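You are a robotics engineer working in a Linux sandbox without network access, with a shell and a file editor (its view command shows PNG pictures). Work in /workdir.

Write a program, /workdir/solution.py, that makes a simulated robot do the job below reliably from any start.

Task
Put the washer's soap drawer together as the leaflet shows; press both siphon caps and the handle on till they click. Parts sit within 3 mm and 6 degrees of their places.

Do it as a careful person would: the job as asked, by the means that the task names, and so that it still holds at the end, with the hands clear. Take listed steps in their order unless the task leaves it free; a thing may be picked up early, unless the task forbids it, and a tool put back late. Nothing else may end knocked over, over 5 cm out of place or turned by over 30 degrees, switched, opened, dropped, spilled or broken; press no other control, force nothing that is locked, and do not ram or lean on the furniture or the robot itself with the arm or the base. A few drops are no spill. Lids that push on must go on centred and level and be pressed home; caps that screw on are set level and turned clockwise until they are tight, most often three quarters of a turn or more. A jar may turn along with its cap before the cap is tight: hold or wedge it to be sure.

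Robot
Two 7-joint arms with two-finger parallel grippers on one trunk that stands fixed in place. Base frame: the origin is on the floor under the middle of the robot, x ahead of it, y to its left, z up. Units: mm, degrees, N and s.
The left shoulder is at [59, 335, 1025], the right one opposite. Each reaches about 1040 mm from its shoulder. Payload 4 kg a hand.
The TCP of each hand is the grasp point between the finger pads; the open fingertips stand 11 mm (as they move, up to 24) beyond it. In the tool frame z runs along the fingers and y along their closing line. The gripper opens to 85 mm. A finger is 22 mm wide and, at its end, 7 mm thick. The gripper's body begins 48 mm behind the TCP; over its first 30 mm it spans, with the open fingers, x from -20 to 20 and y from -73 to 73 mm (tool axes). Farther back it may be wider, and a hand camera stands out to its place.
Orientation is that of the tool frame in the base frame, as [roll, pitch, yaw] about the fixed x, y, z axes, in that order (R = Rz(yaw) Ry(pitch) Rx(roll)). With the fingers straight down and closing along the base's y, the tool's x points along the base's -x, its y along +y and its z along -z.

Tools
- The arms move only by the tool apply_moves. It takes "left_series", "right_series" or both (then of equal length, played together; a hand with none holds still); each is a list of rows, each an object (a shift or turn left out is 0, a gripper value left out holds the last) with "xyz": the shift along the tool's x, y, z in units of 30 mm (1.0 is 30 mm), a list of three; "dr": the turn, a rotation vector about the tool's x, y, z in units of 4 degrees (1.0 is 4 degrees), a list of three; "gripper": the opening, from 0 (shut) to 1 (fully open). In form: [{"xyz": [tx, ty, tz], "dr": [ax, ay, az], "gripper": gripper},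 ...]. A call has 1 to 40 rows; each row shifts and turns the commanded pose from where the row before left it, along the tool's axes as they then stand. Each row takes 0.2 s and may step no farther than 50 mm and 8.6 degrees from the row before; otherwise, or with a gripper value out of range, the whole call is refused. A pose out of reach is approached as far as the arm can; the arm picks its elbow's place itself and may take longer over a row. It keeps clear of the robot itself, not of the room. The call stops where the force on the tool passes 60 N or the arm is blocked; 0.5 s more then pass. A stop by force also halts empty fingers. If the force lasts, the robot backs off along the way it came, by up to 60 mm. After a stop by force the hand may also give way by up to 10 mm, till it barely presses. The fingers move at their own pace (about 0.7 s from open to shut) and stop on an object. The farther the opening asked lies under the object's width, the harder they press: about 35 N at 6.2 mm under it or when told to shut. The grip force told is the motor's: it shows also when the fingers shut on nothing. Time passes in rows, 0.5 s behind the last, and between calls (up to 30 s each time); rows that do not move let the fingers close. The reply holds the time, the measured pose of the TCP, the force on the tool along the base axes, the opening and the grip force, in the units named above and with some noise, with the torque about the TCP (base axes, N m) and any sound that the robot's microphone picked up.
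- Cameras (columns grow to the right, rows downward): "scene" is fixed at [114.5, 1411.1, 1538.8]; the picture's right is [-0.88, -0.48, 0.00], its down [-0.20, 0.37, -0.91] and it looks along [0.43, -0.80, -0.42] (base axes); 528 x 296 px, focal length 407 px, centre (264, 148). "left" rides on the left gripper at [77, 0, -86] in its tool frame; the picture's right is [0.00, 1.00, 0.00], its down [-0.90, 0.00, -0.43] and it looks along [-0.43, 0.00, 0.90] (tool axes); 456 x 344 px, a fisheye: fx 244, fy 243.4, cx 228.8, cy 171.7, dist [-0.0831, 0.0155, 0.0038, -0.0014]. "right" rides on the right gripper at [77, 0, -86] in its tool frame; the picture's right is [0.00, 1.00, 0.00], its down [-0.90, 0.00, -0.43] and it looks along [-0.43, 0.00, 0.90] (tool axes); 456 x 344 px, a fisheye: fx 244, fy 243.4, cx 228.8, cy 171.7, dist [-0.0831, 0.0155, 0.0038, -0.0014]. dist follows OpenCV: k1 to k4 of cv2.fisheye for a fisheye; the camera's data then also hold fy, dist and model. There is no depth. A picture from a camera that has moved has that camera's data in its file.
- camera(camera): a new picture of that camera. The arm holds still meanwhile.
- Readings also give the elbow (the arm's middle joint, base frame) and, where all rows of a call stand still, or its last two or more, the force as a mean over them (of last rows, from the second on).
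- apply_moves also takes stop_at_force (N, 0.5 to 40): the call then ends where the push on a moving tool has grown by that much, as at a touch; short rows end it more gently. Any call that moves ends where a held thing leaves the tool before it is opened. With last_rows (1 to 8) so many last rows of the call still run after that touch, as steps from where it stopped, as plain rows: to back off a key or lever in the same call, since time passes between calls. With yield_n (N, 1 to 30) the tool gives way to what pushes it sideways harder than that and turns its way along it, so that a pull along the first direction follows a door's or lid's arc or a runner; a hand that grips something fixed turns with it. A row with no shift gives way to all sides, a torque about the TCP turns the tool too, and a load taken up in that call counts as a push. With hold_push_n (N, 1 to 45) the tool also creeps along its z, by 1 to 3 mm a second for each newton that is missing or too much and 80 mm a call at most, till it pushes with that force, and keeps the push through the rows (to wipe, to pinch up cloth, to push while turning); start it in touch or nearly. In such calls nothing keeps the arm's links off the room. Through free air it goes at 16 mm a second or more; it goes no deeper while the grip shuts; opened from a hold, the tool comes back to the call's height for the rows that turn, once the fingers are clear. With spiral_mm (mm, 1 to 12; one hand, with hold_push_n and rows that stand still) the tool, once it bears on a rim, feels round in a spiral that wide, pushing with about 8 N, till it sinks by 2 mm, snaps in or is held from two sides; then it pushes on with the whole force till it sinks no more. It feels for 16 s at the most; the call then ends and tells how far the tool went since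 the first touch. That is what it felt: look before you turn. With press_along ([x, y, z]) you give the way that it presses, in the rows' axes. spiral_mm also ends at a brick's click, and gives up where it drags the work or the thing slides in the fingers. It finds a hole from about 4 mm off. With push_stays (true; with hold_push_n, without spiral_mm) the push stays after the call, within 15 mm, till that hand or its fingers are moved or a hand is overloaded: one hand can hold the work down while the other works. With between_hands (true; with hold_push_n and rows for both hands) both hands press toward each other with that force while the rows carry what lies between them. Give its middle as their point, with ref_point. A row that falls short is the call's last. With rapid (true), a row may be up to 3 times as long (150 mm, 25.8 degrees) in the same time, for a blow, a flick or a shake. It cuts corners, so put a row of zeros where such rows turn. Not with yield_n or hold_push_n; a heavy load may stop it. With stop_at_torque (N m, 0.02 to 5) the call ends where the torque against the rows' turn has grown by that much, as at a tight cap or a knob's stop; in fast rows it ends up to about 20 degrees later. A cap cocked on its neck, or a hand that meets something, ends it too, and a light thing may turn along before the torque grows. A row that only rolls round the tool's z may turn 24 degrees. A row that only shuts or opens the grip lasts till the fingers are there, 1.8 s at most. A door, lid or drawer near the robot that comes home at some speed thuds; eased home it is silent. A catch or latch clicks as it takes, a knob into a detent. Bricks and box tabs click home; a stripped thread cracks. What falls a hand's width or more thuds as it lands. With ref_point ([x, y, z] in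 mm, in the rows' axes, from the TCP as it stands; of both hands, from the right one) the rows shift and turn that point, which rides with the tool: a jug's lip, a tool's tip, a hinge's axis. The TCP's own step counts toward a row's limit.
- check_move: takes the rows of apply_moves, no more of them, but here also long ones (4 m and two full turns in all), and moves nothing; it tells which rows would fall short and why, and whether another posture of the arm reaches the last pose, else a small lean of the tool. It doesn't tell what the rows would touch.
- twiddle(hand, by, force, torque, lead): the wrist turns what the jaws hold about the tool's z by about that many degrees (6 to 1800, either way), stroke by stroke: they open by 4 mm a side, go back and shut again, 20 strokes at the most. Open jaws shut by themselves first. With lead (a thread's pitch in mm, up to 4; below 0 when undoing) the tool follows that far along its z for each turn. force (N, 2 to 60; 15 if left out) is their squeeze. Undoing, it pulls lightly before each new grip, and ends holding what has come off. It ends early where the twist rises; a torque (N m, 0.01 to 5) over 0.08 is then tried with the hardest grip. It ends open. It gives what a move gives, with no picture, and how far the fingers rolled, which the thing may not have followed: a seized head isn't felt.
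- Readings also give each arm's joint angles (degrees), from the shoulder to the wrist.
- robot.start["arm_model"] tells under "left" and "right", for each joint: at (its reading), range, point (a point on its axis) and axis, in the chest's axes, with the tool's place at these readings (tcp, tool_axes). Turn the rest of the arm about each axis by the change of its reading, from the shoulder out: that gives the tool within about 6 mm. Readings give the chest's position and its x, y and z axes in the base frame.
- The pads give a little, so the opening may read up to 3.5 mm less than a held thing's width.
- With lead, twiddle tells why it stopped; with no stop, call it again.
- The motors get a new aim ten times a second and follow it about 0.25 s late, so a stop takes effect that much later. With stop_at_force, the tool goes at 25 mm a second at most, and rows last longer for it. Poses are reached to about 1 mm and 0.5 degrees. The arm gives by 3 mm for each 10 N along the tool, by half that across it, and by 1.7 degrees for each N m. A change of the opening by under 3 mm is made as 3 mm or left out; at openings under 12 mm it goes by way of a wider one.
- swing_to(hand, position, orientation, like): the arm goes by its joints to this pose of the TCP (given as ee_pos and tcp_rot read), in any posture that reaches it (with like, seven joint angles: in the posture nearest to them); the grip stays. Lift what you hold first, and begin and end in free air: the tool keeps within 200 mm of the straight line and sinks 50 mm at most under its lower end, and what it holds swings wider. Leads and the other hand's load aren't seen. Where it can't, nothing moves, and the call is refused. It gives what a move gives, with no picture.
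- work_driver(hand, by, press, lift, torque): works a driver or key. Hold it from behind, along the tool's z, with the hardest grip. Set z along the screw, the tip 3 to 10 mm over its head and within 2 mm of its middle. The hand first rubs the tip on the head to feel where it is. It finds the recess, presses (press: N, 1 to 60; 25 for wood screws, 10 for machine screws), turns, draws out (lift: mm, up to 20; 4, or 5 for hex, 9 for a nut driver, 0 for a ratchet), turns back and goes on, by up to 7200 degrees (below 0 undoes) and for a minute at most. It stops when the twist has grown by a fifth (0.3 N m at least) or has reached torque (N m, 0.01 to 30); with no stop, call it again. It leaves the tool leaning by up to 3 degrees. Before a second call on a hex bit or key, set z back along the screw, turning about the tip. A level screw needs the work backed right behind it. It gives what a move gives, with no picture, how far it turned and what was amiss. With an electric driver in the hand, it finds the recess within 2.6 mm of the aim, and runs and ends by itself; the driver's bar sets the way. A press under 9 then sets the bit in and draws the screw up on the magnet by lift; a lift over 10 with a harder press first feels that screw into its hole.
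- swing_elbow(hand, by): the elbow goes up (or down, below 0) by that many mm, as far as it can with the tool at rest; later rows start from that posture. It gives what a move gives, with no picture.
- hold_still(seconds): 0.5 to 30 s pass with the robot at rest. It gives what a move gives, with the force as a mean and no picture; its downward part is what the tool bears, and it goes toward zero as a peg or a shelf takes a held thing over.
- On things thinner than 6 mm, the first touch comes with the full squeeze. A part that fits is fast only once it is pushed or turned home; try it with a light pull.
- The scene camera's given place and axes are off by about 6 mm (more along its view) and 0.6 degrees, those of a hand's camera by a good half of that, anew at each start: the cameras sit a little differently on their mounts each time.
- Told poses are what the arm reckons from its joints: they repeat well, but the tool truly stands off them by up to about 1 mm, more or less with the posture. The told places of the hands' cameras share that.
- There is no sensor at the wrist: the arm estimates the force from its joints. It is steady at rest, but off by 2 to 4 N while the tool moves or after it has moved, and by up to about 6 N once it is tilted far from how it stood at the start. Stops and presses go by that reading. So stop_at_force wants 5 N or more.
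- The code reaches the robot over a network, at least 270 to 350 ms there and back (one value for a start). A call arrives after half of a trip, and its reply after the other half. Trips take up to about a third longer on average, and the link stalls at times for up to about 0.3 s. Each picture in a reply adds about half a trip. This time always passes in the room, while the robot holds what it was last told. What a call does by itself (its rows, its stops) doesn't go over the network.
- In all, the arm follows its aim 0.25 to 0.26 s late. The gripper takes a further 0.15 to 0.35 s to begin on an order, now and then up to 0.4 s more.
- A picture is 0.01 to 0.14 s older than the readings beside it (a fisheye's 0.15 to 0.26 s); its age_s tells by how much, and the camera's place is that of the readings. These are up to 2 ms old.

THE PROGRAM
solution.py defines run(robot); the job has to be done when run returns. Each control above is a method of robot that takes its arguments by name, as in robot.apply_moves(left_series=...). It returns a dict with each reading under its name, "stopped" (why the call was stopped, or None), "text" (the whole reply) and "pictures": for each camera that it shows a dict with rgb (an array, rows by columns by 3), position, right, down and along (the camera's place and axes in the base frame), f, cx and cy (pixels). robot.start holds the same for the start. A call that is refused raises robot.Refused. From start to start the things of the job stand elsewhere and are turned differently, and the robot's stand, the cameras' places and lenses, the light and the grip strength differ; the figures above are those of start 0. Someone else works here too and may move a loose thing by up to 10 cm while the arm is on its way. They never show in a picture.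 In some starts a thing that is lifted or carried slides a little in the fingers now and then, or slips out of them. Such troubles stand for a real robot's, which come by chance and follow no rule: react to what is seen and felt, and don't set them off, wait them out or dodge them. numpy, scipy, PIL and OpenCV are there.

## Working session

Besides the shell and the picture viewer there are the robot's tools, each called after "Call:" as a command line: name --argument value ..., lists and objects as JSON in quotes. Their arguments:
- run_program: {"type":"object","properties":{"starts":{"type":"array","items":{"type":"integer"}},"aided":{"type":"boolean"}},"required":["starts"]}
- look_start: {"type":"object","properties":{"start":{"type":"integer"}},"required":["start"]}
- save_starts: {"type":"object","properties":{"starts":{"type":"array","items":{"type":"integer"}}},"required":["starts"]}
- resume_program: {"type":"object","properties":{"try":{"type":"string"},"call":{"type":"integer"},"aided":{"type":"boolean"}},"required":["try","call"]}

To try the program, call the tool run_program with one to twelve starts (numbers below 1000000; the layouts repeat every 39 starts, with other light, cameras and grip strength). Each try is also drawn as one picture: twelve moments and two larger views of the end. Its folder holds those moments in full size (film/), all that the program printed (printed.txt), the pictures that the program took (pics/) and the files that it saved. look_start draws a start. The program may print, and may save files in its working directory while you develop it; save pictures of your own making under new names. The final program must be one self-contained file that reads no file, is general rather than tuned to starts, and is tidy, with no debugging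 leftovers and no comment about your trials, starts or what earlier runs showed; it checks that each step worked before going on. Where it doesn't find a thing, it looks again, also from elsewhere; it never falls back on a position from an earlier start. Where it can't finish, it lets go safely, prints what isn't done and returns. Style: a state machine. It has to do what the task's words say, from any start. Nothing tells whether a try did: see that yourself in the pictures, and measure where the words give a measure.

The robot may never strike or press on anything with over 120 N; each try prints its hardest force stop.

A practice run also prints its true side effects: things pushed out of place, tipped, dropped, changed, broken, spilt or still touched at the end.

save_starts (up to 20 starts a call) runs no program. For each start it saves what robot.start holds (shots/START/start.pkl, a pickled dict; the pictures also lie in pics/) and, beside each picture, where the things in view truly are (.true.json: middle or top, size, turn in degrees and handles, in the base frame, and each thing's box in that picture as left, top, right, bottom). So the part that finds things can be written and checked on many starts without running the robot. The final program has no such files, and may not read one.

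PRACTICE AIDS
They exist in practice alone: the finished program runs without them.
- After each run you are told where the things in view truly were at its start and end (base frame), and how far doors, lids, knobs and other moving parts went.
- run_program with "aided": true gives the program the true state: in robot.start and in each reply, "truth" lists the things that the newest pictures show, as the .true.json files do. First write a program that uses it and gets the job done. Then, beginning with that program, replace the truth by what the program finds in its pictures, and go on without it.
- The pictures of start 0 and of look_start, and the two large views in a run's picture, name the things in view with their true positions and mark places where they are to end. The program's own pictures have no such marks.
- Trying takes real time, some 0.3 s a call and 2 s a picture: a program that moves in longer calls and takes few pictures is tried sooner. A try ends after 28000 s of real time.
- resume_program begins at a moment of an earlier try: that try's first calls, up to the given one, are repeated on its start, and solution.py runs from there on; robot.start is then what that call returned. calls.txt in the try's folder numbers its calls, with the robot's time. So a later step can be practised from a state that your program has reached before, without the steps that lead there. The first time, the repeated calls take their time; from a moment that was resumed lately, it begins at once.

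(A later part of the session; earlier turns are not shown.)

```bash
cd /workdir; cat src/40_arm.py src/50_parts.py
```

```text
# ------------------------------------------------------------------ the arms

UPPER_ARM, FOREARM, WRIST = 421.0, 314.0, 309.0
FOREARM_SHAPE = Shape(rods=[(0, 0, -45, FOREARM, 48)], spacing=15)


def blend(start, end, step=30.0, turn_step=7.5):
    """Poses in even steps along the straight way from one pose to another."""
    way = offset(start, end)
    count = max(1, int(np.ceil(max(np.linalg.norm(way[:3]) / step, np.linalg.norm(way[3:]) / turn_step) - 1e-6)))
    return list(start @ nudge(np.arange(1, count + 1)[:, None] / count * way))


class Arm:
    """One arm: its reach, its moves, its camera and the part it holds."""

    def __init__(self, robot, name, readings):
        self.robot, self.name, self.readings = robot, name, readings
        self.side = 1 if name == "left" else -1
        self.shoulder = np.array([59.0, 335.0 * self.side, 1025.0])
        self.mount, self.white = np.zeros(6), np.full(3, 210, np.float32)
        self.aim, self.load, self.hold, self.heard = self.tool, None, None, ""

    def reading(self, key):
        return np.asarray(self.readings[f"{self.name}_{key}"], float)

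    @property
    def tool(self):
        return pose(self.reading("ee_pos"), Rotation.from_euler("xyz", self.reading("tcp_rot"), degrees=True).as_matrix())

    @property
    def opening(self):
        return float(np.clip(self.reading("opening"), 0, FULL_OPENING))

    @property
    def hand(self):
        return Body(hand_shape(round(self.opening)), self.tool)

    @property
    def limbs(self):
        wrist = carry(self.tool, -WRIST * Z)
        return [self.hand, Body(FOREARM_SHAPE, frame_of(wrist, self.reading("elbow") - wrist, (1, 2, 3)))]

    def joints(self, tools):
        """Where the wrist and the elbow will be at these tool poses."""
        wrist = tools[..., :3, 3] - WRIST * tools[..., :3, 2]
        span = wrist - self.shoulder
        reach = np.linalg.norm(span, axis=-1, keepdims=True)
        along = np.minimum((UPPER_ARM ** 2 - FOREARM ** 2 + reach ** 2) / (2 * reach), UPPER_ARM)
        outward = unit(np.cross(Z, span)) * self.side
        up = unit(np.cross(span, outward)) * self.side
        return wrist, self.shoulder + unit(span) * along + (0.988 * up + 0.155 * outward) * np.sqrt(UPPER_ARM ** 2 - along ** 2)

    def bones(self, tool):
        """Points along the middle of the arm, from the back of the hand to the shoulder."""
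        corners = [carry(tool, -130 * Z), *self.joints(tool), self.shoulder]
        return np.vstack([np.linspace(start, end, 9) for start, end in zip(corners, corners[1:])])

    def posture(self, tools):
        """For tool poses: the wrist's distance from the shoulder, its bend, its hinge and its twist."""
        (wrist, elbow), forward = self.joints(tools), tools[..., :3, 2]
        forearm = unit(wrist - elbow)
        hinge = unit(np.cross(forward, forearm))
        bend = np.degrees(np.arccos(np.clip((forearm * forward).sum(-1), -1, 1)))
        twist = np.degrees(np.arctan2((hinge * tools[..., :3, 0]).sum(-1), (hinge * tools[..., :3, 1]).sum(-1)))
        return np.linalg.norm(wrist - self.shoulder, axis=-1), bend, hinge, twist

    def trespass(self, tools):
        """How far the wrist would be over on the other arm's side."""
        return np.maximum(-self.side * (tools[..., 1, 3] - WRIST * tools[..., 1, 2]), 0)

    def slack(self, tools):
        """Roughly how many degrees the tightest joint has to spare at these tool poses."""
        tools = np.asarray(tools)
        reach, bend, _, twist = self.posture(tools)
        return np.min([(724 - reach) / 2, (reach - 280) / 2, bend - 20, 111 - bend, 158 - np.abs(twist),
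                       (270 - self.trespass(tools)) / 3], axis=0)

    def sweep(self, corners):
        """Poses along straight lines through the corners; the wrist untwists the way it can."""
        poses, all_twists = [], self.posture(np.array(corners))[3]
        all_twists[0] += 360 * np.round((self.side * self.reading("joint angles")[6] - all_twists[0]) / 360)
        for start, end, twists in zip(corners, corners[1:], zip(all_twists, all_twists[1:])):
            stride = 30.0 if self.load else 42.0
            count = 1 + int(max(apart(start, end)[0] / stride, angle(start[:3, 2], end[:3, 2]) / 4,
                                abs(twists[1] - twists[0]) / 7))
            for share in np.arange(1, count + 1) / count:
                between = start + (end - start) * share
                hinge = self.posture(frame_of(between[:3, 3], between[:3, 2], (1, 2, 3)))[2]
                poses.append(frame_of(between[:3, 3], between[:3, 2], hinge)
                             @ turn(Z, twists[0] + (twists[1] - twists[0]) * share))
        return poses

    def call(self, rows, **options):
        reply = self.robot.apply_moves(**{f"{self.name}_series": rows}, **options)
        self.readings.update(reply)
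        self.heard += reply["text"].lower()
        if self.load:
            self.load.pose = self.tool @ inverse(self.hold)
        return reply["stopped"]

    def rows(self, poses, step, turn_step):
        steps = [self.aim]
        for target in poses:
            steps += blend(steps[-1], target, step, turn_step)
        ways = [offset(before, after) for before, after in zip(steps, steps[1:])]
        return [{"xyz": (way[:3] / 30).tolist(), "dr": (way[3:] / 4).tolist()} for way in ways]

    def follow(self, poses, step=45.0, turn_step=8.4, opening=None, **options):
        """Runs through the poses; returns why it was stopped, or None."""
        rows = self.rows(poses, step, turn_step) + [{}, {}]
        if opening is not None:
            rows[0]["gripper"] = min(opening / FULL_OPENING, 1.0)
        stopped = None
        while rows and not stopped:
            stopped, rows = self.call(rows[:40], **options), rows[40:]
        self.aim = self.tool if stopped else poses[-1]
        if self.load and stopped and not self.holding():
            raise Trouble(f"the {self.load.name} left the fingers")
        return stopped

    def move(self, poses, step=45.0, opening=None):
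        """A move through free air, which has to arrive."""
        stopped = self.follow(poses, step, opening=opening)
        distance, degrees = apart(self.tool, poses[-1])
        if stopped or distance > 5 or degrees > 2.5:
            self.aim = self.tool
            raise Trouble(f"the {self.name} hand did not get to its place ({stopped or 'out of reach'})")

    def trim(self, target, within=0.35):
        """Takes out what the tool stands off a pose in free air."""
        for _ in range(3):
            self.aim = self.tool
            distance, degrees = apart(self.aim, target)
            if distance > within or degrees > within / 1.5:
                self.move([target])
        self.aim = target

    def set_fingers(self, opening):
        self.call([{"gripper": min(opening / FULL_OPENING, 1.0)}, {}, {}])

    def holding(self):
        return self.opening > 0.8 and self.reading("grasp_force") > 8
# ------------------------------------------------------------------ the parts

Grip = namedtuple("Grip", "hold width cost")
LEANS = (0, -10, 10, -20, 20, -30, 30)
STEEP_LEANS = (0, -15, 15, -30, 30, -38, 38, -45, 45, -52, 52)
HALF_TURN = turn(Z, 180)


def pinches(point, closing, approach, width, depth, leans=(0,), cost=0.0):
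    """Grips on a point of a part, leant about the closing line, with the camera on either side.
    The lowest corner of the fingertips goes 'depth' beyond the point."""
    for lean, side in itertools.product(leans, (1, -1)):
        forward = carry(turn(closing, lean), approach)
        beyond = (depth - 11 * abs(np.sin(np.radians(lean)))) / np.cos(np.radians(lean))
        tcp = np.asarray(point, float) - (fingertip(width) - beyond) * forward
        yield Grip(frame_of(tcp, forward, side * closing), width, cost + 0.15 * abs(lean))


def corner_first(half, side, top, lean):
    """The way into a gap that is a millimetre wider than the part: one corner dips in and is
    laid against its wall, and the other then swings down past the opposite wall."""
    leant = turn(Y, side * lean, about=side * half * X)
    touch = side * (1.0 - 4.5 * np.tan(np.radians(lean)))
    return [shift(-side * 2.5, 0, top + 7) @ leant, shift(-side * 2.5, 0, top - 4.5) @ leant,
            shift(touch, 0, top - 4.5) @ leant, shift(side, 0, top - 4.5), shift(0, 0, top - 8)]


class Part(Body):
    """A part of the kit: how it can lie, how it is held, and how it goes to its place.
    Its goal is given in the frame of its base; it goes there against its own z."""

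    rests = (turn(X, 90), turn(X, -90))
    twins = (np.eye(4),)
    looseness = np.array([3, 3, 3, 5, 5, 5])
    clicks = False

    def __init__(self, name, shape, colour, base, goal, rack=None):
        super().__init__(shape, None, colour)
        self.name, self.base, self.goal, self.rack = name, base, goal, rack
        self.fitted = self.clicked = False

    @property
    def down(self):
        """The way down, in the part's own axes."""
        return -self.pose[2, :3]

    @property
    def place(self):
        return self.base.pose @ self.goal

    def marks(self, up_to=np.inf):
        """Some points on it, up to a height over its foot, that a picture of it should show."""
        points = self.shape.creases[0]
        points = points[points[:, 2] <= up_to]
        return carry(self.pose, points[::1 + len(points) // 30])

    def sides(self):
        """For each picture that is taken before it is gripped, the sides to take it from."""
        return [[heading(azimuth, 80) for azimuth in range(0, 360, 90)], [heading(azimuth, 45) for azimuth in range(0, 360, 30)]]

    def sides_for_aiming(self):
        return [self.place[:3, 1] * side + 0.7 * Z for side in (-1, 1)]

    def grips(self):
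        """Grips with which it can go to its place."""
        raise NotImplementedError

    def shifting_grips(self):
        """Grips with which it can be put down elsewhere."""
        return self.grips()

    def set_downs(self):
        """Ways to put it down from which it is easier to take, each with what it costs."""
        return [(np.eye(4), 0.0)]

    def topples(self):
        """Whether it will lie down by itself when it is let go as it stands."""
        return False

    def entry_path(self):
        """The poses, counted from its goal, through which it is led in."""
        raise NotImplementedError

    def miss(self):
        """How far it is from its place, in mm and in degrees."""
        centre = pose(self.shape.middle)
        return min((apart(self.place @ centre, self.pose @ twin @ centre) for twin in self.twins), key=sum)


class Cap(Part):
    """A siphon cap; its z runs from the open end to the closed one, and it lies on its +y side."""

    rests = (turn(X, -90), np.eye(4))
    twins = tuple(turn(Z, yaw) for yaw in range(0, 360, 30))
    looseness = np.array([3, 3, 3, 5, 5, 0.01])
    clicks = True

    def sides(self):
        if abs(self.down[2]) > 0.8:
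            return super().sides()
        return super().sides()[:1] + [[self.pose[:3, 2] * side + 0.8 * Z for side in (-1, 1)]]

    def sides_for_aiming(self):
        return [heading(azimuth, 42) for azimuth in (-90, -65, -40, 40, 65, 90)]

    def grips(self):
        if self.down[2] > -0.95:
            return []
        return [grip for yaw in range(0, 180, 30)
                for grip in pinches((0, 0, 26), heading(yaw), -Z, 2 * CAP_RADIUS, 6, LEANS[:5])]

    def shifting_grips(self):
        if abs(self.down[2]) > 0.8:
            down = Z * np.sign(self.down[2])
            return [grip for yaw in range(0, 180, 30) for grip in
                    pinches(self.shape.middle - 4 * down, heading(yaw), down, 2 * CAP_RADIUS, 8, STEEP_LEANS)]
        grips = list(pinches(self.shape.middle, Z, Y, CAP_LENGTH, 8, LEANS, 12))
        for roll, height in itertools.product((0, -12, 12, -24, 24), (21, 27, 14, 32, 8, 37, 1)):
            down = carry(turn(Z, roll), Y)
            grips += pinches((0, 0, height), np.cross(Z, down), down, 2 * CAP_RADIUS, 8.5 - abs(roll) / 4,
                             STEEP_LEANS, 0.4 * abs(roll) + 0.4 * abs(height - 21))
        return grips

    def set_downs(self):
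        return [(np.eye(4), 0.0), (turn(X, -90), 60.0)]

    def entry_path(self):
        return [shift(z=POST_TOP - FLOOR + 7), shift(z=POST_TOP - FLOOR - 8)]

    def miss(self):
        return np.linalg.norm(carry(self.place, self.shape.middle) - self.middle), angle(self.place[:3, 2], self.pose[:3, 2])

    def bore(self, view, others):
        """How plainly the picture shows the open end at z = 0 (above 0) or at the other end (below 0)."""
        for height, sign in ((0, 1), (CAP_LENGTH, -1)):
            middle, rim = (carry(self.pose, circle(1, 0.4) * radius + height * Z) for radius in (2.0, 7.8))
            facing = unit(view.eye - middle.mean(0)) @ self.pose[:3, 2] * -sign
            if facing > 0.4 and view.sees(np.vstack([middle, rim]), others).mean() > 0.85:
                inner, outer = (np.median(sample(view.rgb, view.project(ring)[None])[..., 2]) for ring in (middle, rim))
                return sign * np.clip((0.65 - inner / outer) / 0.2, -1, 1)
        return 0.0

    def orient(self, views, others):
        """Sets its frame by the open end; tells whether the pictures showed which end that is."""
        vote = sum(self.bore(view, others) for view in views)
        if vote < 0:
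            self.pose = self.pose @ turn(X, 180, about=self.shape.middle)
        if abs(self.down[2]) < 0.8:
            self.pose = self.pose @ turn(Z, np.degrees(np.arctan2(-self.down[0], self.down[1])))
        return abs(vote) > 0.6


class Divider(Part):
    """A plate that is held by its tab and slides down between ribs."""

    twins = (np.eye(4), HALF_TURN)

    def sides(self):
        return [[self.pose[:3, 1] * side + 1.4 * Z for side in (-1, 1)]]

    def grips(self):
        return list(pinches(self.shape.boxes[1].mean(1), Y, -Z, 4, 6.5, LEANS)) if self.down[2] < -0.9 else []

    def entry_path(self):
        return corner_first(self.shape.high[0], np.sign(self.goal[0, 3]), RIM - FLOOR, 8.0)


class LongDivider(Divider):
    twins = (np.eye(4),)

    def entry_path(self):
        return corner_first(self.shape.high[0], -1, RIM - FLOOR, 2.4)


class Cover(Part):
    rests = (np.eye(4),)

    def sides_for_aiming(self):
        return [heading(azimuth, 28) for azimuth in range(0, 360, 30)]

    def grips(self):
        knob = self.shape.boxes[1].mean(1)
        return list(pinches(knob, Y, -Z, 10, 5, LEANS[:5])) + list(pinches(knob, X, -Z, 25, 5, LEANS[:5], 8))

    def entry_path(self):
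        return [shift(z=14), shift(z=4)]


class Panel(Part):
    def sides(self):
        return [[self.pose[:3, 1] * side + 1.4 * Z for side in (-1, 1)]]

    def sides_for_aiming(self):
        return [-self.place[:3, 1] + 0.7 * Z]

    def grips(self):
        return list(pinches((0, 0, 71), Y, -Z, 8, 9, LEANS[:5])) if self.down[2] < -0.9 else []

    def entry_path(self):
        """One end is laid against the rail's face, and that end's hook goes over the rail first."""
        leant = turn(Y, 4.0, about=45.5 * X)
        return [shift(2, 2.5, 62) @ leant, shift(2, 2.5, 51.2) @ leant, shift(2, -0.7, 51.2) @ leant,
                shift(2, -0.7, 46.5) @ leant, shift(-1.3, -0.7, 46.5) @ leant, shift(-1, -0.7, 46.5), shift(z=42)]


class Handle(Part):
    """Its z runs from the tips of the pegs to the back of the bar."""

    rests = (turn(X, 90), np.eye(4), turn(X, 180))
    twins = (np.eye(4), HALF_TURN)
    clicks = True

    def sides_for_aiming(self):
        return [heading(azimuth, 35) for azimuth in (40, 60, 120, 140)]

    def grips(self):
        if abs(self.down[1]) < 0.85:
            return []
        return list(pinches((0, 0, 29), Z, Y * np.sign(self.down[1]), 12, 1.0))

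    def shifting_grips(self):
        grips, standing = [], abs(self.down[2]) > 0.75
        down = Z * np.sign(self.down[2]) if standing else Y * np.sign(self.down[1])
        for depth in (5, 1, -2.5):
            for x in (0, -14, 14, -54.5, 54.5):
                grips += pinches((x, 0, 29), Y if standing else Z, down, 16 if standing else 12, depth, LEANS[:5],
                                 0.3 * abs(x) + 2 * (5 - depth))
            for x in (-35, 35) if depth > 0 and not standing else ():
                grips += pinches((x, 0, 10.5), X, down, 14, depth + 1, LEANS[:3], 20 - 2 * depth)
        return grips

    def set_downs(self):
        """Flat on its side; one that stands on its pegs is leant over until it will lie down."""
        if abs(self.down[2]) > 0.75:
            base = np.eye(4) if self.down[2] < 0 else turn(X, 180)
            return [(turn(X, lean) @ base, 0.0) for lean in ((-35, 35) if self.down[2] < 0 else (-50, 50))]
        return [(turn(X, -90) @ twin, 0.0) for twin in self.twins]

    def topples(self):
        return 0.5 < abs(self.down[2]) < 0.9

    def entry_path(self):
        return [shift(z=PEG_LENGTH + 5), shift(z=PEG_LENGTH - 2.5)]


def kit(shell):
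    """The parts in the order of the leaflet, with their goals and the racks in which they come."""
    racks = [shift(x, y) for x, y in PLATE_RACKS]
    panel = Panel("front panel", PANEL, "grey", shell, shift(0, 132.5, 0), shift(50, 304))
    return [Cap("siphon cap", CAP, "blue", shell, shift(x, y, FLOOR)) for x, y in POSTS] + [
        LongDivider("long divider", LONG_DIVIDER, "grey", shell, shift(z=FLOOR) @ turn(Z, 90), shift(-100, -20) @ turn(Z, 90)),
        Divider("short divider", PLATE, "green", shell, shift(-ROW, NEAR_SLOTS[0], FLOOR), racks[1]),
        Divider("short divider", PLATE, "green", shell, shift(-ROW, NEAR_SLOTS[1], FLOOR), racks[0]),
        Divider("sieve", SIEVE, "black", shell, shift(ROW, FAR_SLOTS[1], FLOOR), racks[2]),
        Divider("gel flap", PLATE, "orange", shell, shift(ROW, FAR_SLOTS[0], FLOOR), racks[3]),
        Cover("softener cover", COVER, "blue", shell, shift(-35, 73, RIM - 6) @ turn(Z, -90)),
        panel,
        Handle("handle", HANDLE, "grey", panel, shift(0, 4 - PEG_LENGTH, HOLE_HEIGHT) @ turn(X, -90), shift(60, 210, 3))]
```

```bash
cd /workdir; cat src/60_bench.py src/70_plans.py
```

```text
# ------------------------------------------------------------------ the work place

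GAZES = unit(np.array([(across, up, 1) for across in (0, -0.35, 0.35) for up in (-0.1, -0.4)]) @ EYE[:3, :3].T)
STANCES = np.array([turn(heading(azimuth), tilt) @ turn(Z, yaw) @ turn(Y, 180)
                    for tilt in (0, 12, 24, 36, 46, 56) for azimuth in range(0, 360, 30 if tilt else 360)
                    for yaw in range(0, 360, 15)])


def relief():
    """The height of what is fixed on the table, for each square millimetre."""
    heights = np.full((TABLE.high - TABLE.low)[:2].astype(int), TABLE.high[2])
    for box in [*BOARD.boxes, *RACKS.boxes, *(SHELL.boxes + SHELL_STANDS[:3, 3:])]:
        (x0, x1), (y0, y1) = np.round(box[:2] - TABLE.low[:2, None]).astype(int)
        heights[x0 + 1:x1, y0 + 1:y1] = np.maximum(heights[x0 + 1:x1, y0 + 1:y1], box[2, 1])
    return heights


RELIEF = relief()


def cheapest_first(choices, surcharge, most):
    """Yields choices, given as (cost, ...), by their whole cost.  The surcharge, which is None for
    a choice that will not do, is slow to work out; that is done for the likeliest few only."""
    priced = []
    for index in np.argsort([choice[0] for choice in choices]):
        cost, *choice = choices[index]
        while priced and priced[0][0] <= cost:
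            yield choices[heapq.heappop(priced)[1]][1:]
        extra = surcharge(*choice)
        if extra is not None:
            heapq.heappush(priced, (cost + extra, index))
            most -= 1
        if most == 0:
            break
    yield from (choices[index][1:] for _, index in sorted(priced))


class Bench:
    """What is known of the work place, and how the hands get about in it."""

    def __init__(self, robot):
        self.robot, self.readings = robot, dict(robot.start)
        self.arms = [Arm(robot, name, self.readings) for name in ("left", "right")]
        self.board, self.table, self.racks = Body(BOARD, None), Body(TABLE, None), Body(RACKS, None, "black")
        self.shell, self.leaflet = Body(SHELL, None, "grey"), Body(LEAFLET, None, "any")
        self.surrounds, self.parts = Body(SURROUNDS, None), kit(self.shell)

    def lay_out(self, board):
        self.board.pose = self.table.pose = self.racks.pose = self.surrounds.pose = board

    def on_board(self, x, y, z=0.0):
        return carry(self.board.pose, (x, y, z))

    def things(self, *but):
        """Everything whose place is known, but for these."""
        bodies = [self.board, self.table, self.racks, self.shell, self.leaflet] + self.parts
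        return [body for body in bodies if body.pose is not None and body not in but]

    def obstacles(self, *but):
        return self.things(*but) + [self.surrounds]

    def other(self, arm):
        return self.arms[arm is self.arms[0]]

    def view(self, reply, arm):
        return View(reply["pictures"][arm.name], arm, arm.tool, [arm.hand] + self.other(arm).limbs)

    def look(self, arm):
        self.readings.update(self.robot.camera(camera=arm.name))
        return self.view(self.readings, arm)

    def room(self, arm, tool, bodies, enough=14.0):
        """How far the hand, with what it holds, would be from these bodies at a pose."""
        points = arm.hand.shape.hull[::1 if enough < 15 else 4]
        if arm.load:
            points = np.vstack([points, carry(inverse(arm.hold), arm.load.shape.hull)])
        return clearance(carry(tool, points), bodies, enough)

    def crowded(self, arm, tool, margin=0.0):
        """Whether an arm would come too near the other one at a tool pose."""
        other = self.other(arm)
        return (cdist(arm.bones(tool), other.bones(other.aim)).min() < 135 + margin
                or self.room(arm, tool, other.limbs, 31 + margin) < 30 + margin)

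    def route(self, arm, goal, alone=False):
        """A clear way from where the tool is to a pose in free air, or None."""
        start, bodies = arm.aim, self.obstacles(arm.load)
        needed = min(self.room(arm, start, bodies), self.room(arm, goal, bodies)) - 1.5
        least_slack = min(arm.slack([start, goal]).min(), 0) - 5
        for rise, aside in itertools.product((0, 30, 65, 110, 170), (0 * X, -0.8 * X, 1.5 * arm.side * Y)):
            level = max(start[2, 3], goal[2, 3]) + rise
            tops = [pose(aside * rise + (level - end[2, 3]) * Z) @ end for end in (start, goal)]
            for corners in ([start, goal], [start] + tops + [goal])[rise > 0:]:
                poses = arm.sweep(corners)
                if arm.slack(poses).min() > least_slack and all(
                        self.room(arm, tool, bodies) > needed and (alone or not self.crowded(arm, tool, -15))
                        for tool in poses[::2] + poses[1::2]):
                    return poses
        return None

    def travel(self, arm, goal):
        """Takes the tool to a pose in free air; the other hand makes way if it has to."""
        other = self.other(arm)
        poses = self.route(arm, goal, alone=not other.load)
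        if not poses:
            raise Trouble(f"there is no clear way for the {arm.name} hand")
        if not other.load and any(self.crowded(arm, tool, 40) for tool in poses[::-1]):
            self.park(other)
        arm.move(poses)

    def park(self, arm):
        goal = shift(380, 560 * arm.side, self.board.pose[2, 3] + 290) @ turn(Z, 150 * arm.side) @ turn(Y, 180)
        if apart(arm.aim, goal)[0] > 20:
            poses = self.route(arm, goal)
            if not poses:
                raise Trouble(f"the {arm.name} hand cannot get out of the way")
            arm.move(poses)

    def vantages(self, arms, points, wishes, distance, subject):
        """Arms and tool poses that show the points from about one of the wished-for sides, the best first."""
        busy = [body for arm in self.arms if arm.load for body in arm.limbs]
        crowd = cKDTree(np.vstack([carry(body.pose, body.shape.hull[::5]) for body in busy + [self.shell]]))
        choices = []
        for arm, (rank, gaze), extra in itertools.product(arms, enumerate(GAZES), (0, 35, 70, 110)):
            toward = -STANCES[:, :3, :3] @ gaze
            off_wish = np.degrees(np.arccos(np.clip((toward @ unit(np.array(wishes)).T).max(1), -1, 1)))
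            tools, toward, off_wish = STANCES[off_wish < 35], toward[off_wish < 35], off_wish[off_wish < 35]
            tools[:, :3, 3] = points.mean(0) + toward * (distance + extra) - tools[:, :3, :3] @ EYE[:3, 3]
            slack, twist = arm.slack(tools), arm.posture(tools)[3]
            costs = (off_wish + 5 * min(rank, 2) + 0.25 * extra + 15 * (1 + tools[:, 2, 2]) + 0.5 * np.maximum(15 - slack, 0)
                     + 0.03 * arm.trespass(tools) + 0.03 * np.abs(twist - arm.posture(arm.aim)[3])
                     + 0.01 * np.linalg.norm(tools[:, :3, 3] - arm.aim[:3, 3], axis=1))
            hands = arm.hand.shape.hull[::60] @ tools[:, :3, :3].transpose(0, 2, 1) + tools[:, None, :3, 3]
            usable = ((slack > 2) & (hands[..., 2].min(1) > self.board.pose[2, 3] + 25)
                      & np.isinf(crowd.query(hands, distance_upper_bound=32)[0]).all(1))
            choices += [(cost, arm, tool) for cost, tool in zip(costs[usable], tools[usable])]

        def hidden(arm, tool):
            if self.room(arm, tool, self.obstacles(), 20) < 20 or busy and self.crowded(arm, tool):
                return None
            blinds = self.things(subject) + busy + [Body(arm.hand.shape, tool)]
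            return 90 * (1 - in_sight(carry(tool, EYE[:3, 3]), points, blinds).mean())

        return cheapest_first(choices, hidden, 150)

    def look_at(self, points, wishes, distance, arms=None, subject=None):
        free = arms or [arm for arm in self.arms if not arm.load]
        for arm, tool in itertools.islice(self.vantages(free, points, wishes, distance, subject), 12):
            if self.route(arm, tool, alone=not self.other(arm).load):
                self.travel(arm, tool)
                return self.look(arm)
        raise Trouble("there is no place to look from")

    def patch(self, x, y, z, half_x, half_y, count=5):
        """Points spread over a level patch above the board."""
        steps = np.linspace(-1, 1, count)
        return carry(self.board.pose, [(x + i * half_x, y + j * half_y, z) for i in steps for j in steps])

    # ---- finding things

    def find_kit(self, views):
        """Sets the cameras' places and colours, and the places of the board, the shell and the leaflet."""
        pads = Body(OPEN_PADS, np.eye(4))
        pad_views = [view_of_pads([view for view in views if view.arm is arm]) for arm in self.arms]
        for view in pad_views:
            find_mount(view, pads)
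        fit_edges([silhouette(view, "wood") for view in views], {self.board: np.array([15, 15, 15, 0.01, 0.01, 3])},
                  [], [self.shell], reaches=(24, 18, 12, 8, 6, 4))
        self.shell.pose = self.board.pose @ SHELL_STANDS
        fit_edges(views + pad_views, {self.shell: np.array([3, 3, 3, 0.01, 0.01, 1])}, [pads],
                  reaches=(6, 5, 4, 3, 2, 2, 1.5, 1.5), mounts=True)
        if support(views, self.shell, [])[0] < 0.62:
            raise Trouble("the drawer's shell is not plain to see")
        self.lay_out(self.shell.pose @ inverse(SHELL_STANDS))
        floor = self.patch(*SHELL_STANDS[:2, 3], FLOOR + 0.5, 55, 100, 12)
        for arm in self.arms:
            tones = np.vstack([sample(view.rgb, view.project(floor)[None])[0][view.sees(floor, [self.shell])]
                               for view in views if view.arm is arm])
            tint = tones[np.argsort(tones.sum(1))[:len(tones) // 3]].mean(0)
            arm.white = tint / tint.mean() * np.median(tones)
        places = [self.board.pose @ shift(x, y) @ LEAFLET_STANDS for x in (0, 7) for y in range(-140, 100, 4)]
        self.leaflet.pose = max(places, key=lambda place: support(views, Body(LEAFLET, place), [self.shell])[0])

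    def evidence(self, part, views):
        known = self.things(part, self.board, self.table)
        return [view.evidence(part.colour, self.table, known) for view in views]

    def watching(self, views, maps, point):
        """The views, and their maps, that have a point in sight and near enough."""
        pairs = [(view, seen) for view, seen in zip(views, maps) if np.linalg.norm(view.eye - point) < 450
                 and view.sees(point[None], [self.shell])[0]]
        return [view for view, _ in pairs], [seen for _, seen in pairs]

    def lift(self, shape, poses):
        """How far each pose of a shape would have to rise to rest on the board, the table or what is fixed there."""
        local = inverse(self.board.pose) @ poses
        points = shape.creases[0][::3] @ local[:, :3, :3].transpose(0, 2, 1) + local[:, None, :3, 3]
        cells = np.clip(np.round(points[..., :2] - TABLE.low[:2]).astype(int), 0, np.array(RELIEF.shape) - 1)
        return (RELIEF[cells[..., 0], cells[..., 1]] - points[..., 2]).max(1)

    def settle(self, shape, poses):
        poses = np.array(poses)
        poses[:, 2, 3] += self.lift(shape, poses)
        return poses

    def guesses(self, part, views, maps):
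        """Resting poses of a part that cover the biggest patches of its colour, the best first."""
        xs, ys = np.arange(TABLE.low[0], 300, 4.0), np.arange(TABLE.low[1], TABLE.high[1], 4.0)
        plan = sum(overhead(view, np.maximum(seen, 0), self.board.pose @ shift(z=10), xs, ys)
                   for view, seen in zip(views, maps))
        shape, found = part.shape, []
        size = np.linalg.norm(shape.high - shape.low)
        plan = cv2.GaussianBlur(plan, (0, 0), size / 28)
        for _ in range(4):
            row, column = np.unravel_index(plan.argmax(), plan.shape)
            spot = self.on_board(xs[row], ys[column], 12)
            near = self.watching(views, maps, spot)

            def merit(poses):
                return coverage(*near, shape, poses) - 0.006 * (poses @ np.r_[shape.middle, 1] - np.r_[spot, 1])[:, 2]

            for rest in part.rests if plan.max() > 0.08 and near[0] else ():
                poses = self.settle(shape, [pose(spot) @ turn(Z, yaw) @ rest @ pose(-shape.middle)
                                            for yaw in range(0, 360, 15)])
                first = merit(poses).argmax()
                for best in poses[[first, (first + 12) % 24]]:
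                    for spreads in ((size / 9, size / 9, 0, 0, 0, 14), (2, 2, 0, 5, 5, 3)):
                        best = climb(merit, best, spreads, shape.middle, settle=partial(self.settle, shape))
                    found.append((merit(best[None])[0], best))
            cv2.circle(plan, (int(column), int(row)), int(size / 8), 0, -1)
        return [place for value, place in sorted(found, key=lambda guess: -guess[0]) if value > 0.08]

    def refine(self, part, views, maps, start):
        """Fits a part from a rough pose, and tells how well the pictures bear that out (1 at best)."""
        part.pose = start
        views, maps = self.watching(views, maps, part.middle)
        if not views:
            return 0.0
        others = self.things(part)
        fit_edges(views, {part: part.looseness}, [], others, reaches=(5, 4, 3, 2, 1.5, 1.5))
        share, count = support(views, part, others)
        cover = coverage(views, maps, part.shape, part.pose[None])[0]
        return share * min(count / 40, 1) * np.clip(cover / 0.4, 0, 1)

    def spot(self, part, views):
        """Looks for a part in the pictures, first where it was; its pose is None if it is not there."""
        maps, found = self.evidence(part, views), [(0.0, None)]
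        for start in [part.pose] if part.pose is not None else []:
            found.append((self.refine(part, views, maps, start), part.pose))
        if found[-1][0] < 0.6:
            for start in self.guesses(part, views, maps)[:5]:
                found.append((self.refine(part, views, maps, start), part.pose))
        merit, place = max(found, key=lambda result: result[0])
        part.pose = place if merit > 0.45 else None
        return part.pose is not None

    def gauge(self, part, views):
        """Measures a part and the shell in the same pictures; tells how well they bear the part out."""
        start, shell, others = part.pose, self.shell.pose, self.things(part, self.shell)
        free = {part: part.looseness, self.shell: np.array([1, 1, 0.5, 0.05, 0.05, 0.3])}
        if part.base is not self.shell:
            free[part.base] = np.array([0.7, 0.7, 0.3, 0.5, 0.2, 0.5])
        fit_edges(views, free, [], others, reaches=(5, 4, 3, 2, 1.5, 1.5))
        for other in self.parts:
            if other.fitted and other not in free:
                other.pose = self.shell.pose @ inverse(shell) @ other.pose
        share, count = support(views, part, self.things(part))
        return share * min(count / 40, 1)


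# ------------------------------------------------------------------ choosing a grip

Plan = namedtuple("Plan", "arm grip gap place final")
FINGER_GAP, APPROACH = 5.0, 40.0


def finger_room(bench, part, place, grip, gap):
    """The room that the hand has round a part that stands at a place; 0 if it touches the ground."""
    hull, tool = hand_shape(round(grip.width + 2 * gap)).hull, place @ grip.hold
    points = carry(tool, hull)
    if clearance(points, [bench.board, bench.table], 1.0) < 0.8:
        return 0.0
    points = np.vstack([points, carry(above(tool, APPROACH / 2), hull)])
    return clearance(points, bench.obstacles(part, bench.board, bench.table), 8.0)


def ease(arm, tools):
    """What it costs to work at these tool poses; it is infinite where the arm cannot."""
    slack = np.minimum(arm.slack(tools), arm.slack(shift(z=60) @ tools))
    tilt = np.degrees(np.arccos(np.clip(-tools[..., 2, 2], -1, 1)))
    cost = 0.6 * np.maximum(22 - slack, 0) + (tilt / 15) ** 2 + 0.02 * arm.trespass(tools)
    return np.where((slack > 0) & (tilt < 62), cost, np.inf)


def pairings(bench, part, grips, places, extras, final):
    """Plans that take a part from where it lies to one of the places, the cheapest first."""
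    @lru_cache(None)
    def room_here(g):
        room = finger_room(bench, part, part.pose, grips[g], FINGER_GAP)
        if room > FINGER_GAP / 2:
            return room, FINGER_GAP
        return min(finger_room(bench, part, part.pose, grips[g], FINGER_GAP / 2), FINGER_GAP / 2), FINGER_GAP / 2

    @lru_cache(None)
    def room_there(p, g):
        return finger_room(bench, part, places[p], grips[g], 0 if final else FINGER_GAP)

    def cramped(arm, p, g):
        if room_here(g)[0] > 1.2 and room_there(p, g) > 1.2:
            return 4 * (16 - room_here(g)[0] - room_there(p, g))
        return None

    holds, choices = np.array([grip.hold for grip in grips]).reshape(-1, 4, 4), []
    for arm in bench.arms:
        costs = ease(arm, part.pose @ holds) + [grip.cost for grip in grips]
        for g in np.flatnonzero(np.isfinite(costs)):
            totals = costs[g] + extras + ease(arm, places @ holds[g])
            choices += [(totals[p], arm, p, g) for p in np.flatnonzero(np.isfinite(totals))]
    for arm, p, g in cheapest_first(choices, cramped, 1000):
        yield Plan(arm, grips[g], room_here(g)[1], places[p], final)


def direct_plan(bench, part):
    places = part.place @ np.array(part.twins)
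    return next(pairings(bench, part, part.grips(), places, np.zeros(len(places)), True), None)


def free_spots(bench, part):
    """The middles of the emptiest patches in each half of the board, and the room that they have."""
    points = bench.patch(0, 0, 8, BOARD.high[0] - 40, BOARD.high[1] - 40, 25)
    bodies = bench.things(part, bench.board, bench.table) + [Body(PANEL, bench.shell.pose @ shift(0, 155))]
    room = np.min([body.shape.distance(carry(inverse(body.pose), points)) for body in bodies], axis=0)
    for side in (-1, 1) * 4:
        best = np.argmax(room * (side * (points[:, 1] - bench.board.pose[1, 3]) > 0))
        if room[best] > 22:
            yield points[best], room[best]
        room[np.linalg.norm(points - points[best], axis=1) < 45] = 0


def shifting_plans(bench, part):
    """Plans that put a part down on a free patch of the board."""
    choices = [(pose(spot) @ turn(Z, yaw) @ rest @ pose(-part.shape.middle), cost + 0.2 * max(60 - room, 0))
               for spot, room in free_spots(bench, part) for yaw in range(0, 360, 30)
               for rest, cost in part.set_downs()]
    others = bench.things(part, bench.board, bench.table)
    places = bench.settle(part.shape, [place for place, _ in choices]) if choices else []
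    choices = [(place, cost) for place, (_, cost) in zip(places, choices)
               if clearance(carry(place, part.shape.hull), others) > 10]
    return pairings(bench, part, part.shifting_grips(), *map(np.array, zip(*choices)), False) if choices else iter(())


def plan_for(bench, part, stops=2):
    """The first move of the shortest way to the part's place, with up to so many stops on the board."""
    plan, start, tried = direct_plan(bench, part), part.pose, set()
    if plan or not stops:
        return plan
    for plan in shifting_plans(bench, part):
        if plan.place.tobytes() not in tried:
            tried.add(plan.place.tobytes())
            part.pose = plan.place
            onward = part.topples() or plan_for(bench, part, stops - 1)
            part.pose = start
            if onward:
                return plan
            if len(tried) > 4 * stops ** 3:
                break
    return None
```

```bash
cd /workdir; cat src/80_job.py dev/trace.py dev/offline.py dev/lg dev/build.py dev/ed.py
```

```text
# ------------------------------------------------------------------ the job

CLOSE_LOOK, MOST_SETBACKS = 175.0, 6


class Job:
    """The state machine: each state is a method that returns the next one."""

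    def __init__(self, robot):
        self.bench = Bench(robot)
        self.part = self.plan = self.arm = None
        self.views, self.setbacks = [], 0

    def run(self):
        state = self.survey
        while state:
            try:
                state = state()
            except (Trouble, self.bench.robot.Refused) as trouble:
                print(f"{state.__name__}: {trouble}")
                self.setbacks += 1
                state = self.recover if self.setbacks < MOST_SETBACKS else self.finish

    def tour(self):
        """Pictures of the whole table."""
        bench, views = self.bench, []
        for arm in bench.arms[::-1]:
            side, swing = arm.side, 35 * self.setbacks
            for patch, wish, distance in (
                    ((10, side * 270, 0, 120, 80), heading(swing - 90 * side, 85), 310),
                    ((10, side * 330, 0, 120, 50), heading(swing + 90 * side, 62), 290),
                    ((0, side * 20, 58, 110, 110), Z, 240),
                    ((55, -20, 58, 70, 120), heading(swing + 90 * side, 52), 230),
                    ((55, -20, 58, 70, 120), heading(swing + 180, 55), 210)):
                views.append(bench.look_at(bench.patch(*patch), [wish], distance, [arm]))
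        return views

    def survey(self):
        bench = self.bench
        views = [bench.view(bench.robot.start, arm) for arm in bench.arms]
        board = find_board(views)
        if board is None:
            raise Trouble("the board is not in sight")
        bench.lay_out(board)
        bench.shell.pose, bench.leaflet.pose = board @ SHELL_STANDS, board @ shift(y=-40) @ LEAFLET_STANDS
        self.views = self.tour()
        bench.find_kit(views + self.views)
        for part in bench.parts:
            part.pose = None if part.rack is None else bench.board.pose @ part.rack
        return self.take_stock

    def search(self):
        self.views = self.tour()
        return self.take_stock

    def take_stock(self):
        for part in sorted(self.bench.parts, key=lambda part: (isinstance(part, Handle) or part.pose is None, -len(part.shape.hull))):
            if not part.fitted:
                self.bench.spot(part, self.views)
        return self.choose_part

    def choose_part(self):
        self.part = next((part for part in self.bench.parts if not part.fitted), None)
        return self.find if self.part else self.finish

    def find(self):
        bench, part = self.bench, self.part
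        if part.pose is None:
            self.setbacks += 1
            return self.search if self.setbacks < MOST_SETBACKS else self.finish
        before = part.middle
        self.views = [bench.look_at(part.marks(), wishes, CLOSE_LOOK, subject=part) for wishes in part.sides()]
        if not bench.spot(part, self.views) or np.linalg.norm(part.middle - before) > 15:
            return self.find
        if isinstance(part, Cap) and not part.orient(self.views, bench.things(part)):
            raise Trouble("it is not plain which end of the cap is open")
        return self.choose_grip

    def choose_grip(self):
        self.plan = plan_for(self.bench, self.part)
        if self.plan is None:
            raise Trouble(f"there is no way to take the {self.part.name}")
        self.arm = self.plan.arm
        return self.reach

    def reach(self):
        """Brings the open fingers over the part and makes sure that it is still there."""
        bench, part, arm, grip = self.bench, self.part, self.arm, self.plan.grip
        arm.set_fingers(max(grip.width + 2 * self.plan.gap, 13))
        bench.travel(arm, above(part.pose @ grip.hold, APPROACH))
        before, view = part.pose, bench.look(arm)
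        merit = bench.refine(part, [view], bench.evidence(part, [view]), before)
        if merit < 0.35:
            part.pose = before
            raise Trouble(f"the {part.name} is not where it was")
        views = self.views + [view]
        bench.refine(part, views, bench.evidence(part, views), before)
        return self.take

    def take(self):
        bench, part, arm, grip = self.bench, self.part, self.arm, self.plan.grip
        grasp = part.pose @ grip.hold
        arm.trim(above(grasp, APPROACH - 15))
        if arm.follow([grasp], step=5, stop_at_force=10):
            raise Trouble(f"the fingers met something on the way to the {part.name}")
        arm.set_fingers(0)
        if not arm.holding() or not -4.5 < arm.opening - grip.width < 2.5:
            raise Trouble(f"the fingers did not get hold of the {part.name}")
        twin = inverse(part.place) @ self.plan.place if self.plan.final else np.eye(4)
        arm.load, arm.hold = part, twin @ grip.hold
        others = bench.obstacles(part)
        height = next((height for height in (25, 45, 70) if bench.room(arm, above(grasp, height), others) > 4), 90)
        if arm.follow([above(grasp, height)], step=5, stop_at_force=20):
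            raise Trouble(f"the {part.name} does not come free")
        return self.aim if self.plan.final else self.set_down

    def set_down(self):
        bench, part, arm = self.bench, self.part, self.arm
        down = self.plan.place @ arm.hold
        bench.travel(arm, shift(z=25) @ down)
        arm.trim(shift(z=12) @ down)
        arm.follow([shift(z=-0.3) @ down], step=2, stop_at_force=7)
        self.let_go(FINGER_GAP)
        return self.find

    def let_go(self, gap):
        """Opens the fingers a little, draws them off the part and takes the hand up."""
        arm = self.arm
        arm.load = None
        arm.set_fingers(max(self.plan.grip.width + 2 * gap, 13))
        arm.move([above(arm.aim, APPROACH)], step=12)
        arm.move([shift(z=max(self.bench.board.pose[2, 3] + 125 - arm.aim[2, 3], 5)) @ arm.aim])
        arm.set_fingers(FULL_OPENING)
        self.arm = None

    def aim(self):
        """Holds the part just before its place and measures how it sits in the fingers."""
        bench, part, arm = self.bench, self.part, self.arm
        bench.travel(arm, part.place @ shift(z=6) @ part.entry_path()[0] @ arm.hold)
        marks = np.vstack([part.marks(25), carry(part.place @ part.entry_path()[-1] @ inverse(part.pose), part.marks(8))])
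        views = [bench.look_at(marks, part.sides_for_aiming(), CLOSE_LOOK, subject=part), bench.look(arm)]
        if bench.gauge(part, views) < 0.5:
            raise Trouble(f"the {part.name} is not plain to see in the fingers")
        arm.hold = inverse(part.pose) @ arm.tool
        return self.fit

    def height(self):
        """How far the held part still has to go."""
        return offset(self.part.place, self.part.pose)[2]

    def fit(self):
        part, arm = self.part, self.arm
        path = [part.place @ step @ arm.hold for step in part.entry_path()]
        arm.trim(path[0])
        arm.heard = ""
        if not arm.follow(path[1:], step=1.5, turn_step=1.5, stop_at_force=14):
            arm.follow([part.place @ shift(z=-0.5) @ arm.hold], step=3, stop_at_force=14)
        if self.height() > (part.entry_path()[-1][2, 3] if part.clicks else 2.5):
            arm.move([path[0]], step=4)
            raise Trouble(f"the {part.name} does not go in")
        return self.press if part.clicks else self.release

    def press(self):
        part, arm = self.part, self.arm
        way, start = -part.place[:3, 2], arm.aim
        for _ in range(14):
            if "click" in arm.heard or -arm.reading("force") @ way > 50 or arm.follow([pose(way * 2) @ arm.aim]):
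                break
        part.clicked = "click" in arm.heard
        arm.follow([pose(-way * 0.5) @ part.place @ arm.hold])
        return self.release

    def release(self):
        room = finger_room(self.bench, self.part, self.part.place, self.plan.grip._replace(hold=self.arm.hold), 0)
        self.let_go(np.clip(room - 1, 1.7, FINGER_GAP))
        return self.check

    def check(self):
        bench, part = self.bench, self.part
        part.pose = part.place
        merit = bench.gauge(part, [bench.look(arm) for arm in bench.arms])
        distance, degrees = part.miss()
        if merit < 0.45 or distance > 2.2 or degrees > 4.5 or part.clicks != part.clicked:
            raise Trouble(f"the {part.name} is not in its place")
        part.fitted = True
        return self.choose_part

    def recover(self):
        bench, part, arm = self.bench, self.part, self.arm
        if arm and arm.load and arm.holding():
            return self.aim if self.plan.final else self.set_down
        if arm:
            if arm.load:
                part.pose = bench.settle(part.shape, [part.pose])[0]
            self.let_go(self.plan.gap)
        return self.find if part else self.survey

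    def finish(self):
        for arm in self.bench.arms:
            self.bench.park(arm)
        missing = [part.name for part in self.bench.parts if not part.fitted]
        print("Not done: " + ", ".join(missing) if missing else "The drawer is put together.")


def run(robot):
    Job(robot).run()


# ---- debug tracing (development only)
import pickle, time, os, sys
np.set_printoptions(suppress=True, linewidth=200, precision=2)
_LOG = open('log.txt', 'w'); _REC = []; _JOB = [None]
def log(*a): print(*a, file=_LOG, flush=True)
def _r(x, n=1): return np.round(np.asarray(x, float), n).tolist()
def _wrap(cls, name, after=None, before=None):
    f = getattr(cls, name)
    def g(self, *a, **k):
        c = before(self, *a, **k) if before else None
        r = f(self, *a, **k)
        if after: after(self, r, c, *a, **k)
        return r
    g.__name__ = name; setattr(cls, name, g)
def _snapshot(b):
    return dict(shell=b.shell.pose, leaflet=b.leaflet.pose, board=b.board.pose, parts=[(p.pose, p.fitted) for p in b.parts], mounts=[a.mount for a in b.arms], white=[a.white for a in b.arms],
                loads=[(b.parts.index(a.load), a.hold) if a.load else None for a in b.arms])
def _state(name):
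    def before(job, *a, **k):
        _JOB[0] = job
        log(f"== {name} [{job.part.name if job.part else ''}] t={job.bench.readings['time_s']:.0f} cpu={time.process_time():.0f} views={len(_REC)}")
    return before
for _n, _f in list(vars(Job).items()):
    if callable(_f) and _n not in ('__init__', 'run', 'height', 'tour') and not _n.startswith('_'): _wrap(Job, _n, before=_state(_n))
def _view(b, v, c, reply, arm):
    v.index = len(_REC)
    _REC.append(dict(pic=reply['pictures'][arm.name], arm=arm.name, readings={k: x for k, x in reply.items() if k not in ('pictures', 'arm_model')}, snap=_snapshot(b)))
_wrap(Bench, 'view', _view)
def _truth(b, p):
    T = [t for t in b.readings.get('truth') or [] if p.name in t['name']]
    return _r(min([p.middle - t['centre'] for t in T], key=np.linalg.norm)) if T and p.pose is not None else ''
def _rel(b, p): return _r(carry(inverse(b.board.pose), p.middle)) if p.pose is not None else None
_MER = []
_wrap(Bench, 'refine', lambda b, r, c, *a: _MER.append(round(float(r), 2)))
def _spot(b, r, c, p, views):
    log('  spot', p.name, r, _rel(b, p), _r(p.down, 2) if r else '', _MER[-8:], _truth(b, p), [v.index for v in views][:4]); _MER.clear()
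_wrap(Bench, 'spot', _spot, lambda *a: _MER.clear())
def _gauge(b, r, c, p, views):
    log('  gauge', p.name, round(float(r), 2), 'moved', _r(offset(c[0], p.pose)), 'to place', _r(offset(p.place, p.pose)), 'shell', _r(offset(c[1], b.shell.pose)), _truth(b, p), [v.index for v in views])
_wrap(Bench, 'gauge', _gauge, lambda b, p, v: (p.pose, b.shell.pose))
_wrap(Cap, 'bore', lambda p, r, c, v, o: log('  bore', v.index, round(float(r), 2)))
def _plan(job, r, c):
    pl = job.plan; t = job.part.pose @ pl.grip.hold; u = pl.place @ pl.grip.hold
    log('  plan', pl.arm.name, 'final' if pl.final else 'shift', 'w', pl.grip.width, 'tilts', _r([angle(t[:3, 2], -Z), angle(u[:3, 2], -Z)], 0), 'slack', _r(pl.arm.slack([t, u]), 0),
        'room', _r([finger_room(job.bench, job.part, job.part.pose, pl.grip, pl.gap), finger_room(job.bench, job.part, pl.place, pl.grip, 0)]), 'to', _r(carry(inverse(job.bench.board.pose), pl.place[:3, 3]), 0))
_wrap(Job, 'choose_grip', _plan)
_wrap(Job, 'reach', lambda job, r, c: (log('  reach', _MER, _r(offset(c, job.part.pose)), _truth(job.bench, job.part)), _MER.clear()), lambda job: (_MER.clear(), job.part.pose)[1])
_NC = [0]
def _call(arm, r, c, rows, **o):
    t = arm.readings['text']; _NC[0] += 1
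    extra = ' | '.join(l for l in t.split('\n') if l and not any(l.startswith(k) for k in ('time_s', 'left_', 'right_', 'chest', 'left joints', 'right joints')))
    if o or r or extra or (len(rows) <= 3 and (arm.load or rows[0].get('gripper') == 0)):
        h = _r(offset(arm.load.place, arm.load.pose)) if arm.load and apart(arm.load.place, arm.load.pose)[0] < 80 else ''
        log('   call', arm.name[0], len(rows), o or '', 'F', _r(arm.reading('force'), 0), 'open', arm.opening, float(arm.reading('grasp_force')), h, r or extra[:200])
_wrap(Arm, 'call', _call)
def _follow(arm, r, c, poses, *a, **k):
    d = apart(arm.tool, poses[-1])
    if d[0] > 4 or d[1] > 2:
        log('   short', arm.name, _r(d), 'goal', _r(poses[-1][:3, 3], 0), _r(poses[-1][:3, 2], 2), 'model', _r([x for i, x in enumerate(arm.posture(poses[-1])) if i != 2], 0), 'q', _r(arm.reading('joint angles'), 0), 'elbow', _r(arm.reading('elbow'), 0))
_wrap(Arm, 'follow', _follow)
_print = print
def print(*a, **k):
    _print(*a, **k)
    if 'file' not in k: log('!!', *a)
_run = run
def run(robot):
    try: _run(robot)
    except Exception:
        import traceback; log(traceback.format_exc()); raise
    finally: pickle.dump(_REC, open('views.pkl', 'wb'))
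import build,pickle,glob,json,time,sys,os
exec(build.source())
def truth(s):
    T={}
    for c in ['scene','left','right']:
        for t in json.load(open(f'/workdir/shots/{s}/pics/000_{c}.true.json'))['things']: T[(t['name'],tuple(t['centre']))]=t
    return list(T.values())
class Fake:
    def __init__(s,start): s.start=start
def load(d):
    recs=pickle.load(open(d+'/views.pkl','rb'))
    b=Bench(Fake(recs[0]['readings'])); V=[]
    for r in recs:
        b.readings.update(r['readings']); arm=b.arms[r['arm']=='right']
        V.append(b.view({'pictures':{r['arm']:r['pic']}},arm))
    return b,V
def draw(views,bodies,out,cols=3,s=1.4,imgs=None,others=()):
    ims=[]
    for i,v in enumerate(views):
        a=cv2.resize((v.rgb if imgs is None else imgs[i]).astype(np.uint8),None,fx=s,fy=s,interpolation=cv2.INTER_CUBIC)
        for b in bodies:
            p,_=v.edges(b,list(bodies)+list(others))
            for u in v.project(carry(b.pose,p)): cv2.circle(a,tuple(int(x*16) for x in (u+.5)*s-.5),8,(255,0,255),-1,shift=4)
        ims.append(a)
    while len(ims)%cols: ims.append(ims[0]*0)
    cv2.imwrite(out,np.vstack([np.hstack(ims[i:i+cols]) for i in range(0,len(ims),cols)])[:,:,::-1])
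DIRS={int(d.split('start')[1]):d for d in sorted(glob.glob('/workdir/runs/00[67]_*')) if len(pickle.load(open(d+'/views.pkl','rb')))>5}
np.set_printoptions(suppress=True,linewidth=200)
def ready(s):
    k=pickle.load(open('/workdir/dev/kit.pkl','rb'))[s]; b,V=load(DIRS[s])
    b.shell.pose,b.leaflet.pose=k['shell'],k['leaflet']; b.lay_out(b.shell.pose@inverse(SHELL_STANDS))
    for a,m,w in zip(b.arms,k['mounts'],k['white']): a.mount,a.white=m,w
    for v,d in zip(V,k['drift']): v.drift=d
    for p in b.parts:
        if p.rack is not None: p.pose=b.board.pose@p.rack
    return b,V[2:]
def replay(name,i):
    """bench as it stood at view i of a traced run, and all views up to then"""
    d=glob.glob(f'/workdir/runs/*{name}')[0]; recs=pickle.load(open(d+'/views.pkl','rb'))
    b=Bench(Fake(recs[0]['readings'])); V=[]
    for r in recs[:i+1]:
        b.readings.update(r['readings']); arm=b.arms[r['arm']=='right']
        V.append(b.view({'pictures':{r['arm']:r['pic']}},arm))
    k=recs[i]['snap']; b.lay_out(k['board']); b.shell.pose,b.leaflet.pose=k['shell'],k['leaflet']
    for p,(q,f) in zip(b.parts,k['parts']): p.pose,p.fitted=q,f
    for a,m,w,l in zip(b.arms,k['mounts'],k['white'],k['loads']):
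        a.mount,a.white,a.aim=m,w,a.tool
        if l: a.load,a.hold=b.parts[l[0]],l[1]
    return b,V
def crop(v,c,half=60,n=400,bodies=(),others=()):
    f=frame_of(c,c-v.eye,-Z+0.01*X); g=np.linspace(-half,half,n)
    P=carry(f,np.stack(np.meshgrid(g,g,[0.]),-1)[:,:,0])
    im=np.ascontiguousarray(sample(v.rgb,v.project(P),cv2.INTER_CUBIC).clip(0,255).astype(np.uint8))
    e=carry(inverse(f),v.eye)
    for b in bodies:
        p,_=v.edges(b,list(bodies)+list(others)); q=carry(inverse(f)@b.pose,p); q=e+(q-e)*(-e[2]/(q[:,2:]-e[2]))
        for u in (q[:,:2]+half)/(2*half)*(n-1): cv2.circle(im,tuple(int(x*16) for x in u),14,(255,0,255),-1,cv2.LINE_AA,shift=4)
    return im
def sheet(ims,cols=4,out='/workdir/tmp/a.png'):
    ims=list(ims)
    while len(ims)%cols: ims.append(ims[0]*0)
    cv2.imwrite(out,np.vstack([np.hstack(ims[i:i+cols]) for i in range(0,len(ims),cols)])[:,:,::-1])
#!/bin/bash
# lg RUN_START [pattern to start from] : compact log
f=$(ls -d /workdir/runs/*$1)/log.txt
sed -n "/${2:-== find}/,\$p" $f | grep -v "^== \(choose_part\|let_go\|recover\|choose_grip\)" | grep -v "^   call . [1-9] .*{.stop_at_force.: \(10\|20\|7\)} F.*[0-9]  *$" | grep -v "^   call . [2-4]  F.*[0-9]  *$" | cut -c1-${3:-230}
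import glob,sys
def source(): return ''.join(open(f).read() for f in sorted(glob.glob('/workdir/src/*.py')))
if __name__=='__main__':
    s=source().rstrip()+'\n'
    open('/workdir/dev/sol.py','w').write(s)
    for f in sys.argv[1:]: s+='\n\n'+open(f).read()
    open('/workdir/solution.py','w').write(s)
def sub(f,a,b):
    f='/workdir/src/'+f; s=open(f).read(); assert s.count(a)==1,(f,a,s.count(a)); open(f,'w').write(s.replace(a,b))
def between(f,a,b,new):
    """replace from the start of a up to the start of b (b=None: to the end)"""
    f='/workdir/src/'+f; s=open(f).read(); assert s.count(a)==1,(f,a,s.count(a)); i=s.index(a); j=len(s) if b is None else s.index(b,i+1)
    open(f,'w').write(s[:i]+new+s[j:])
```

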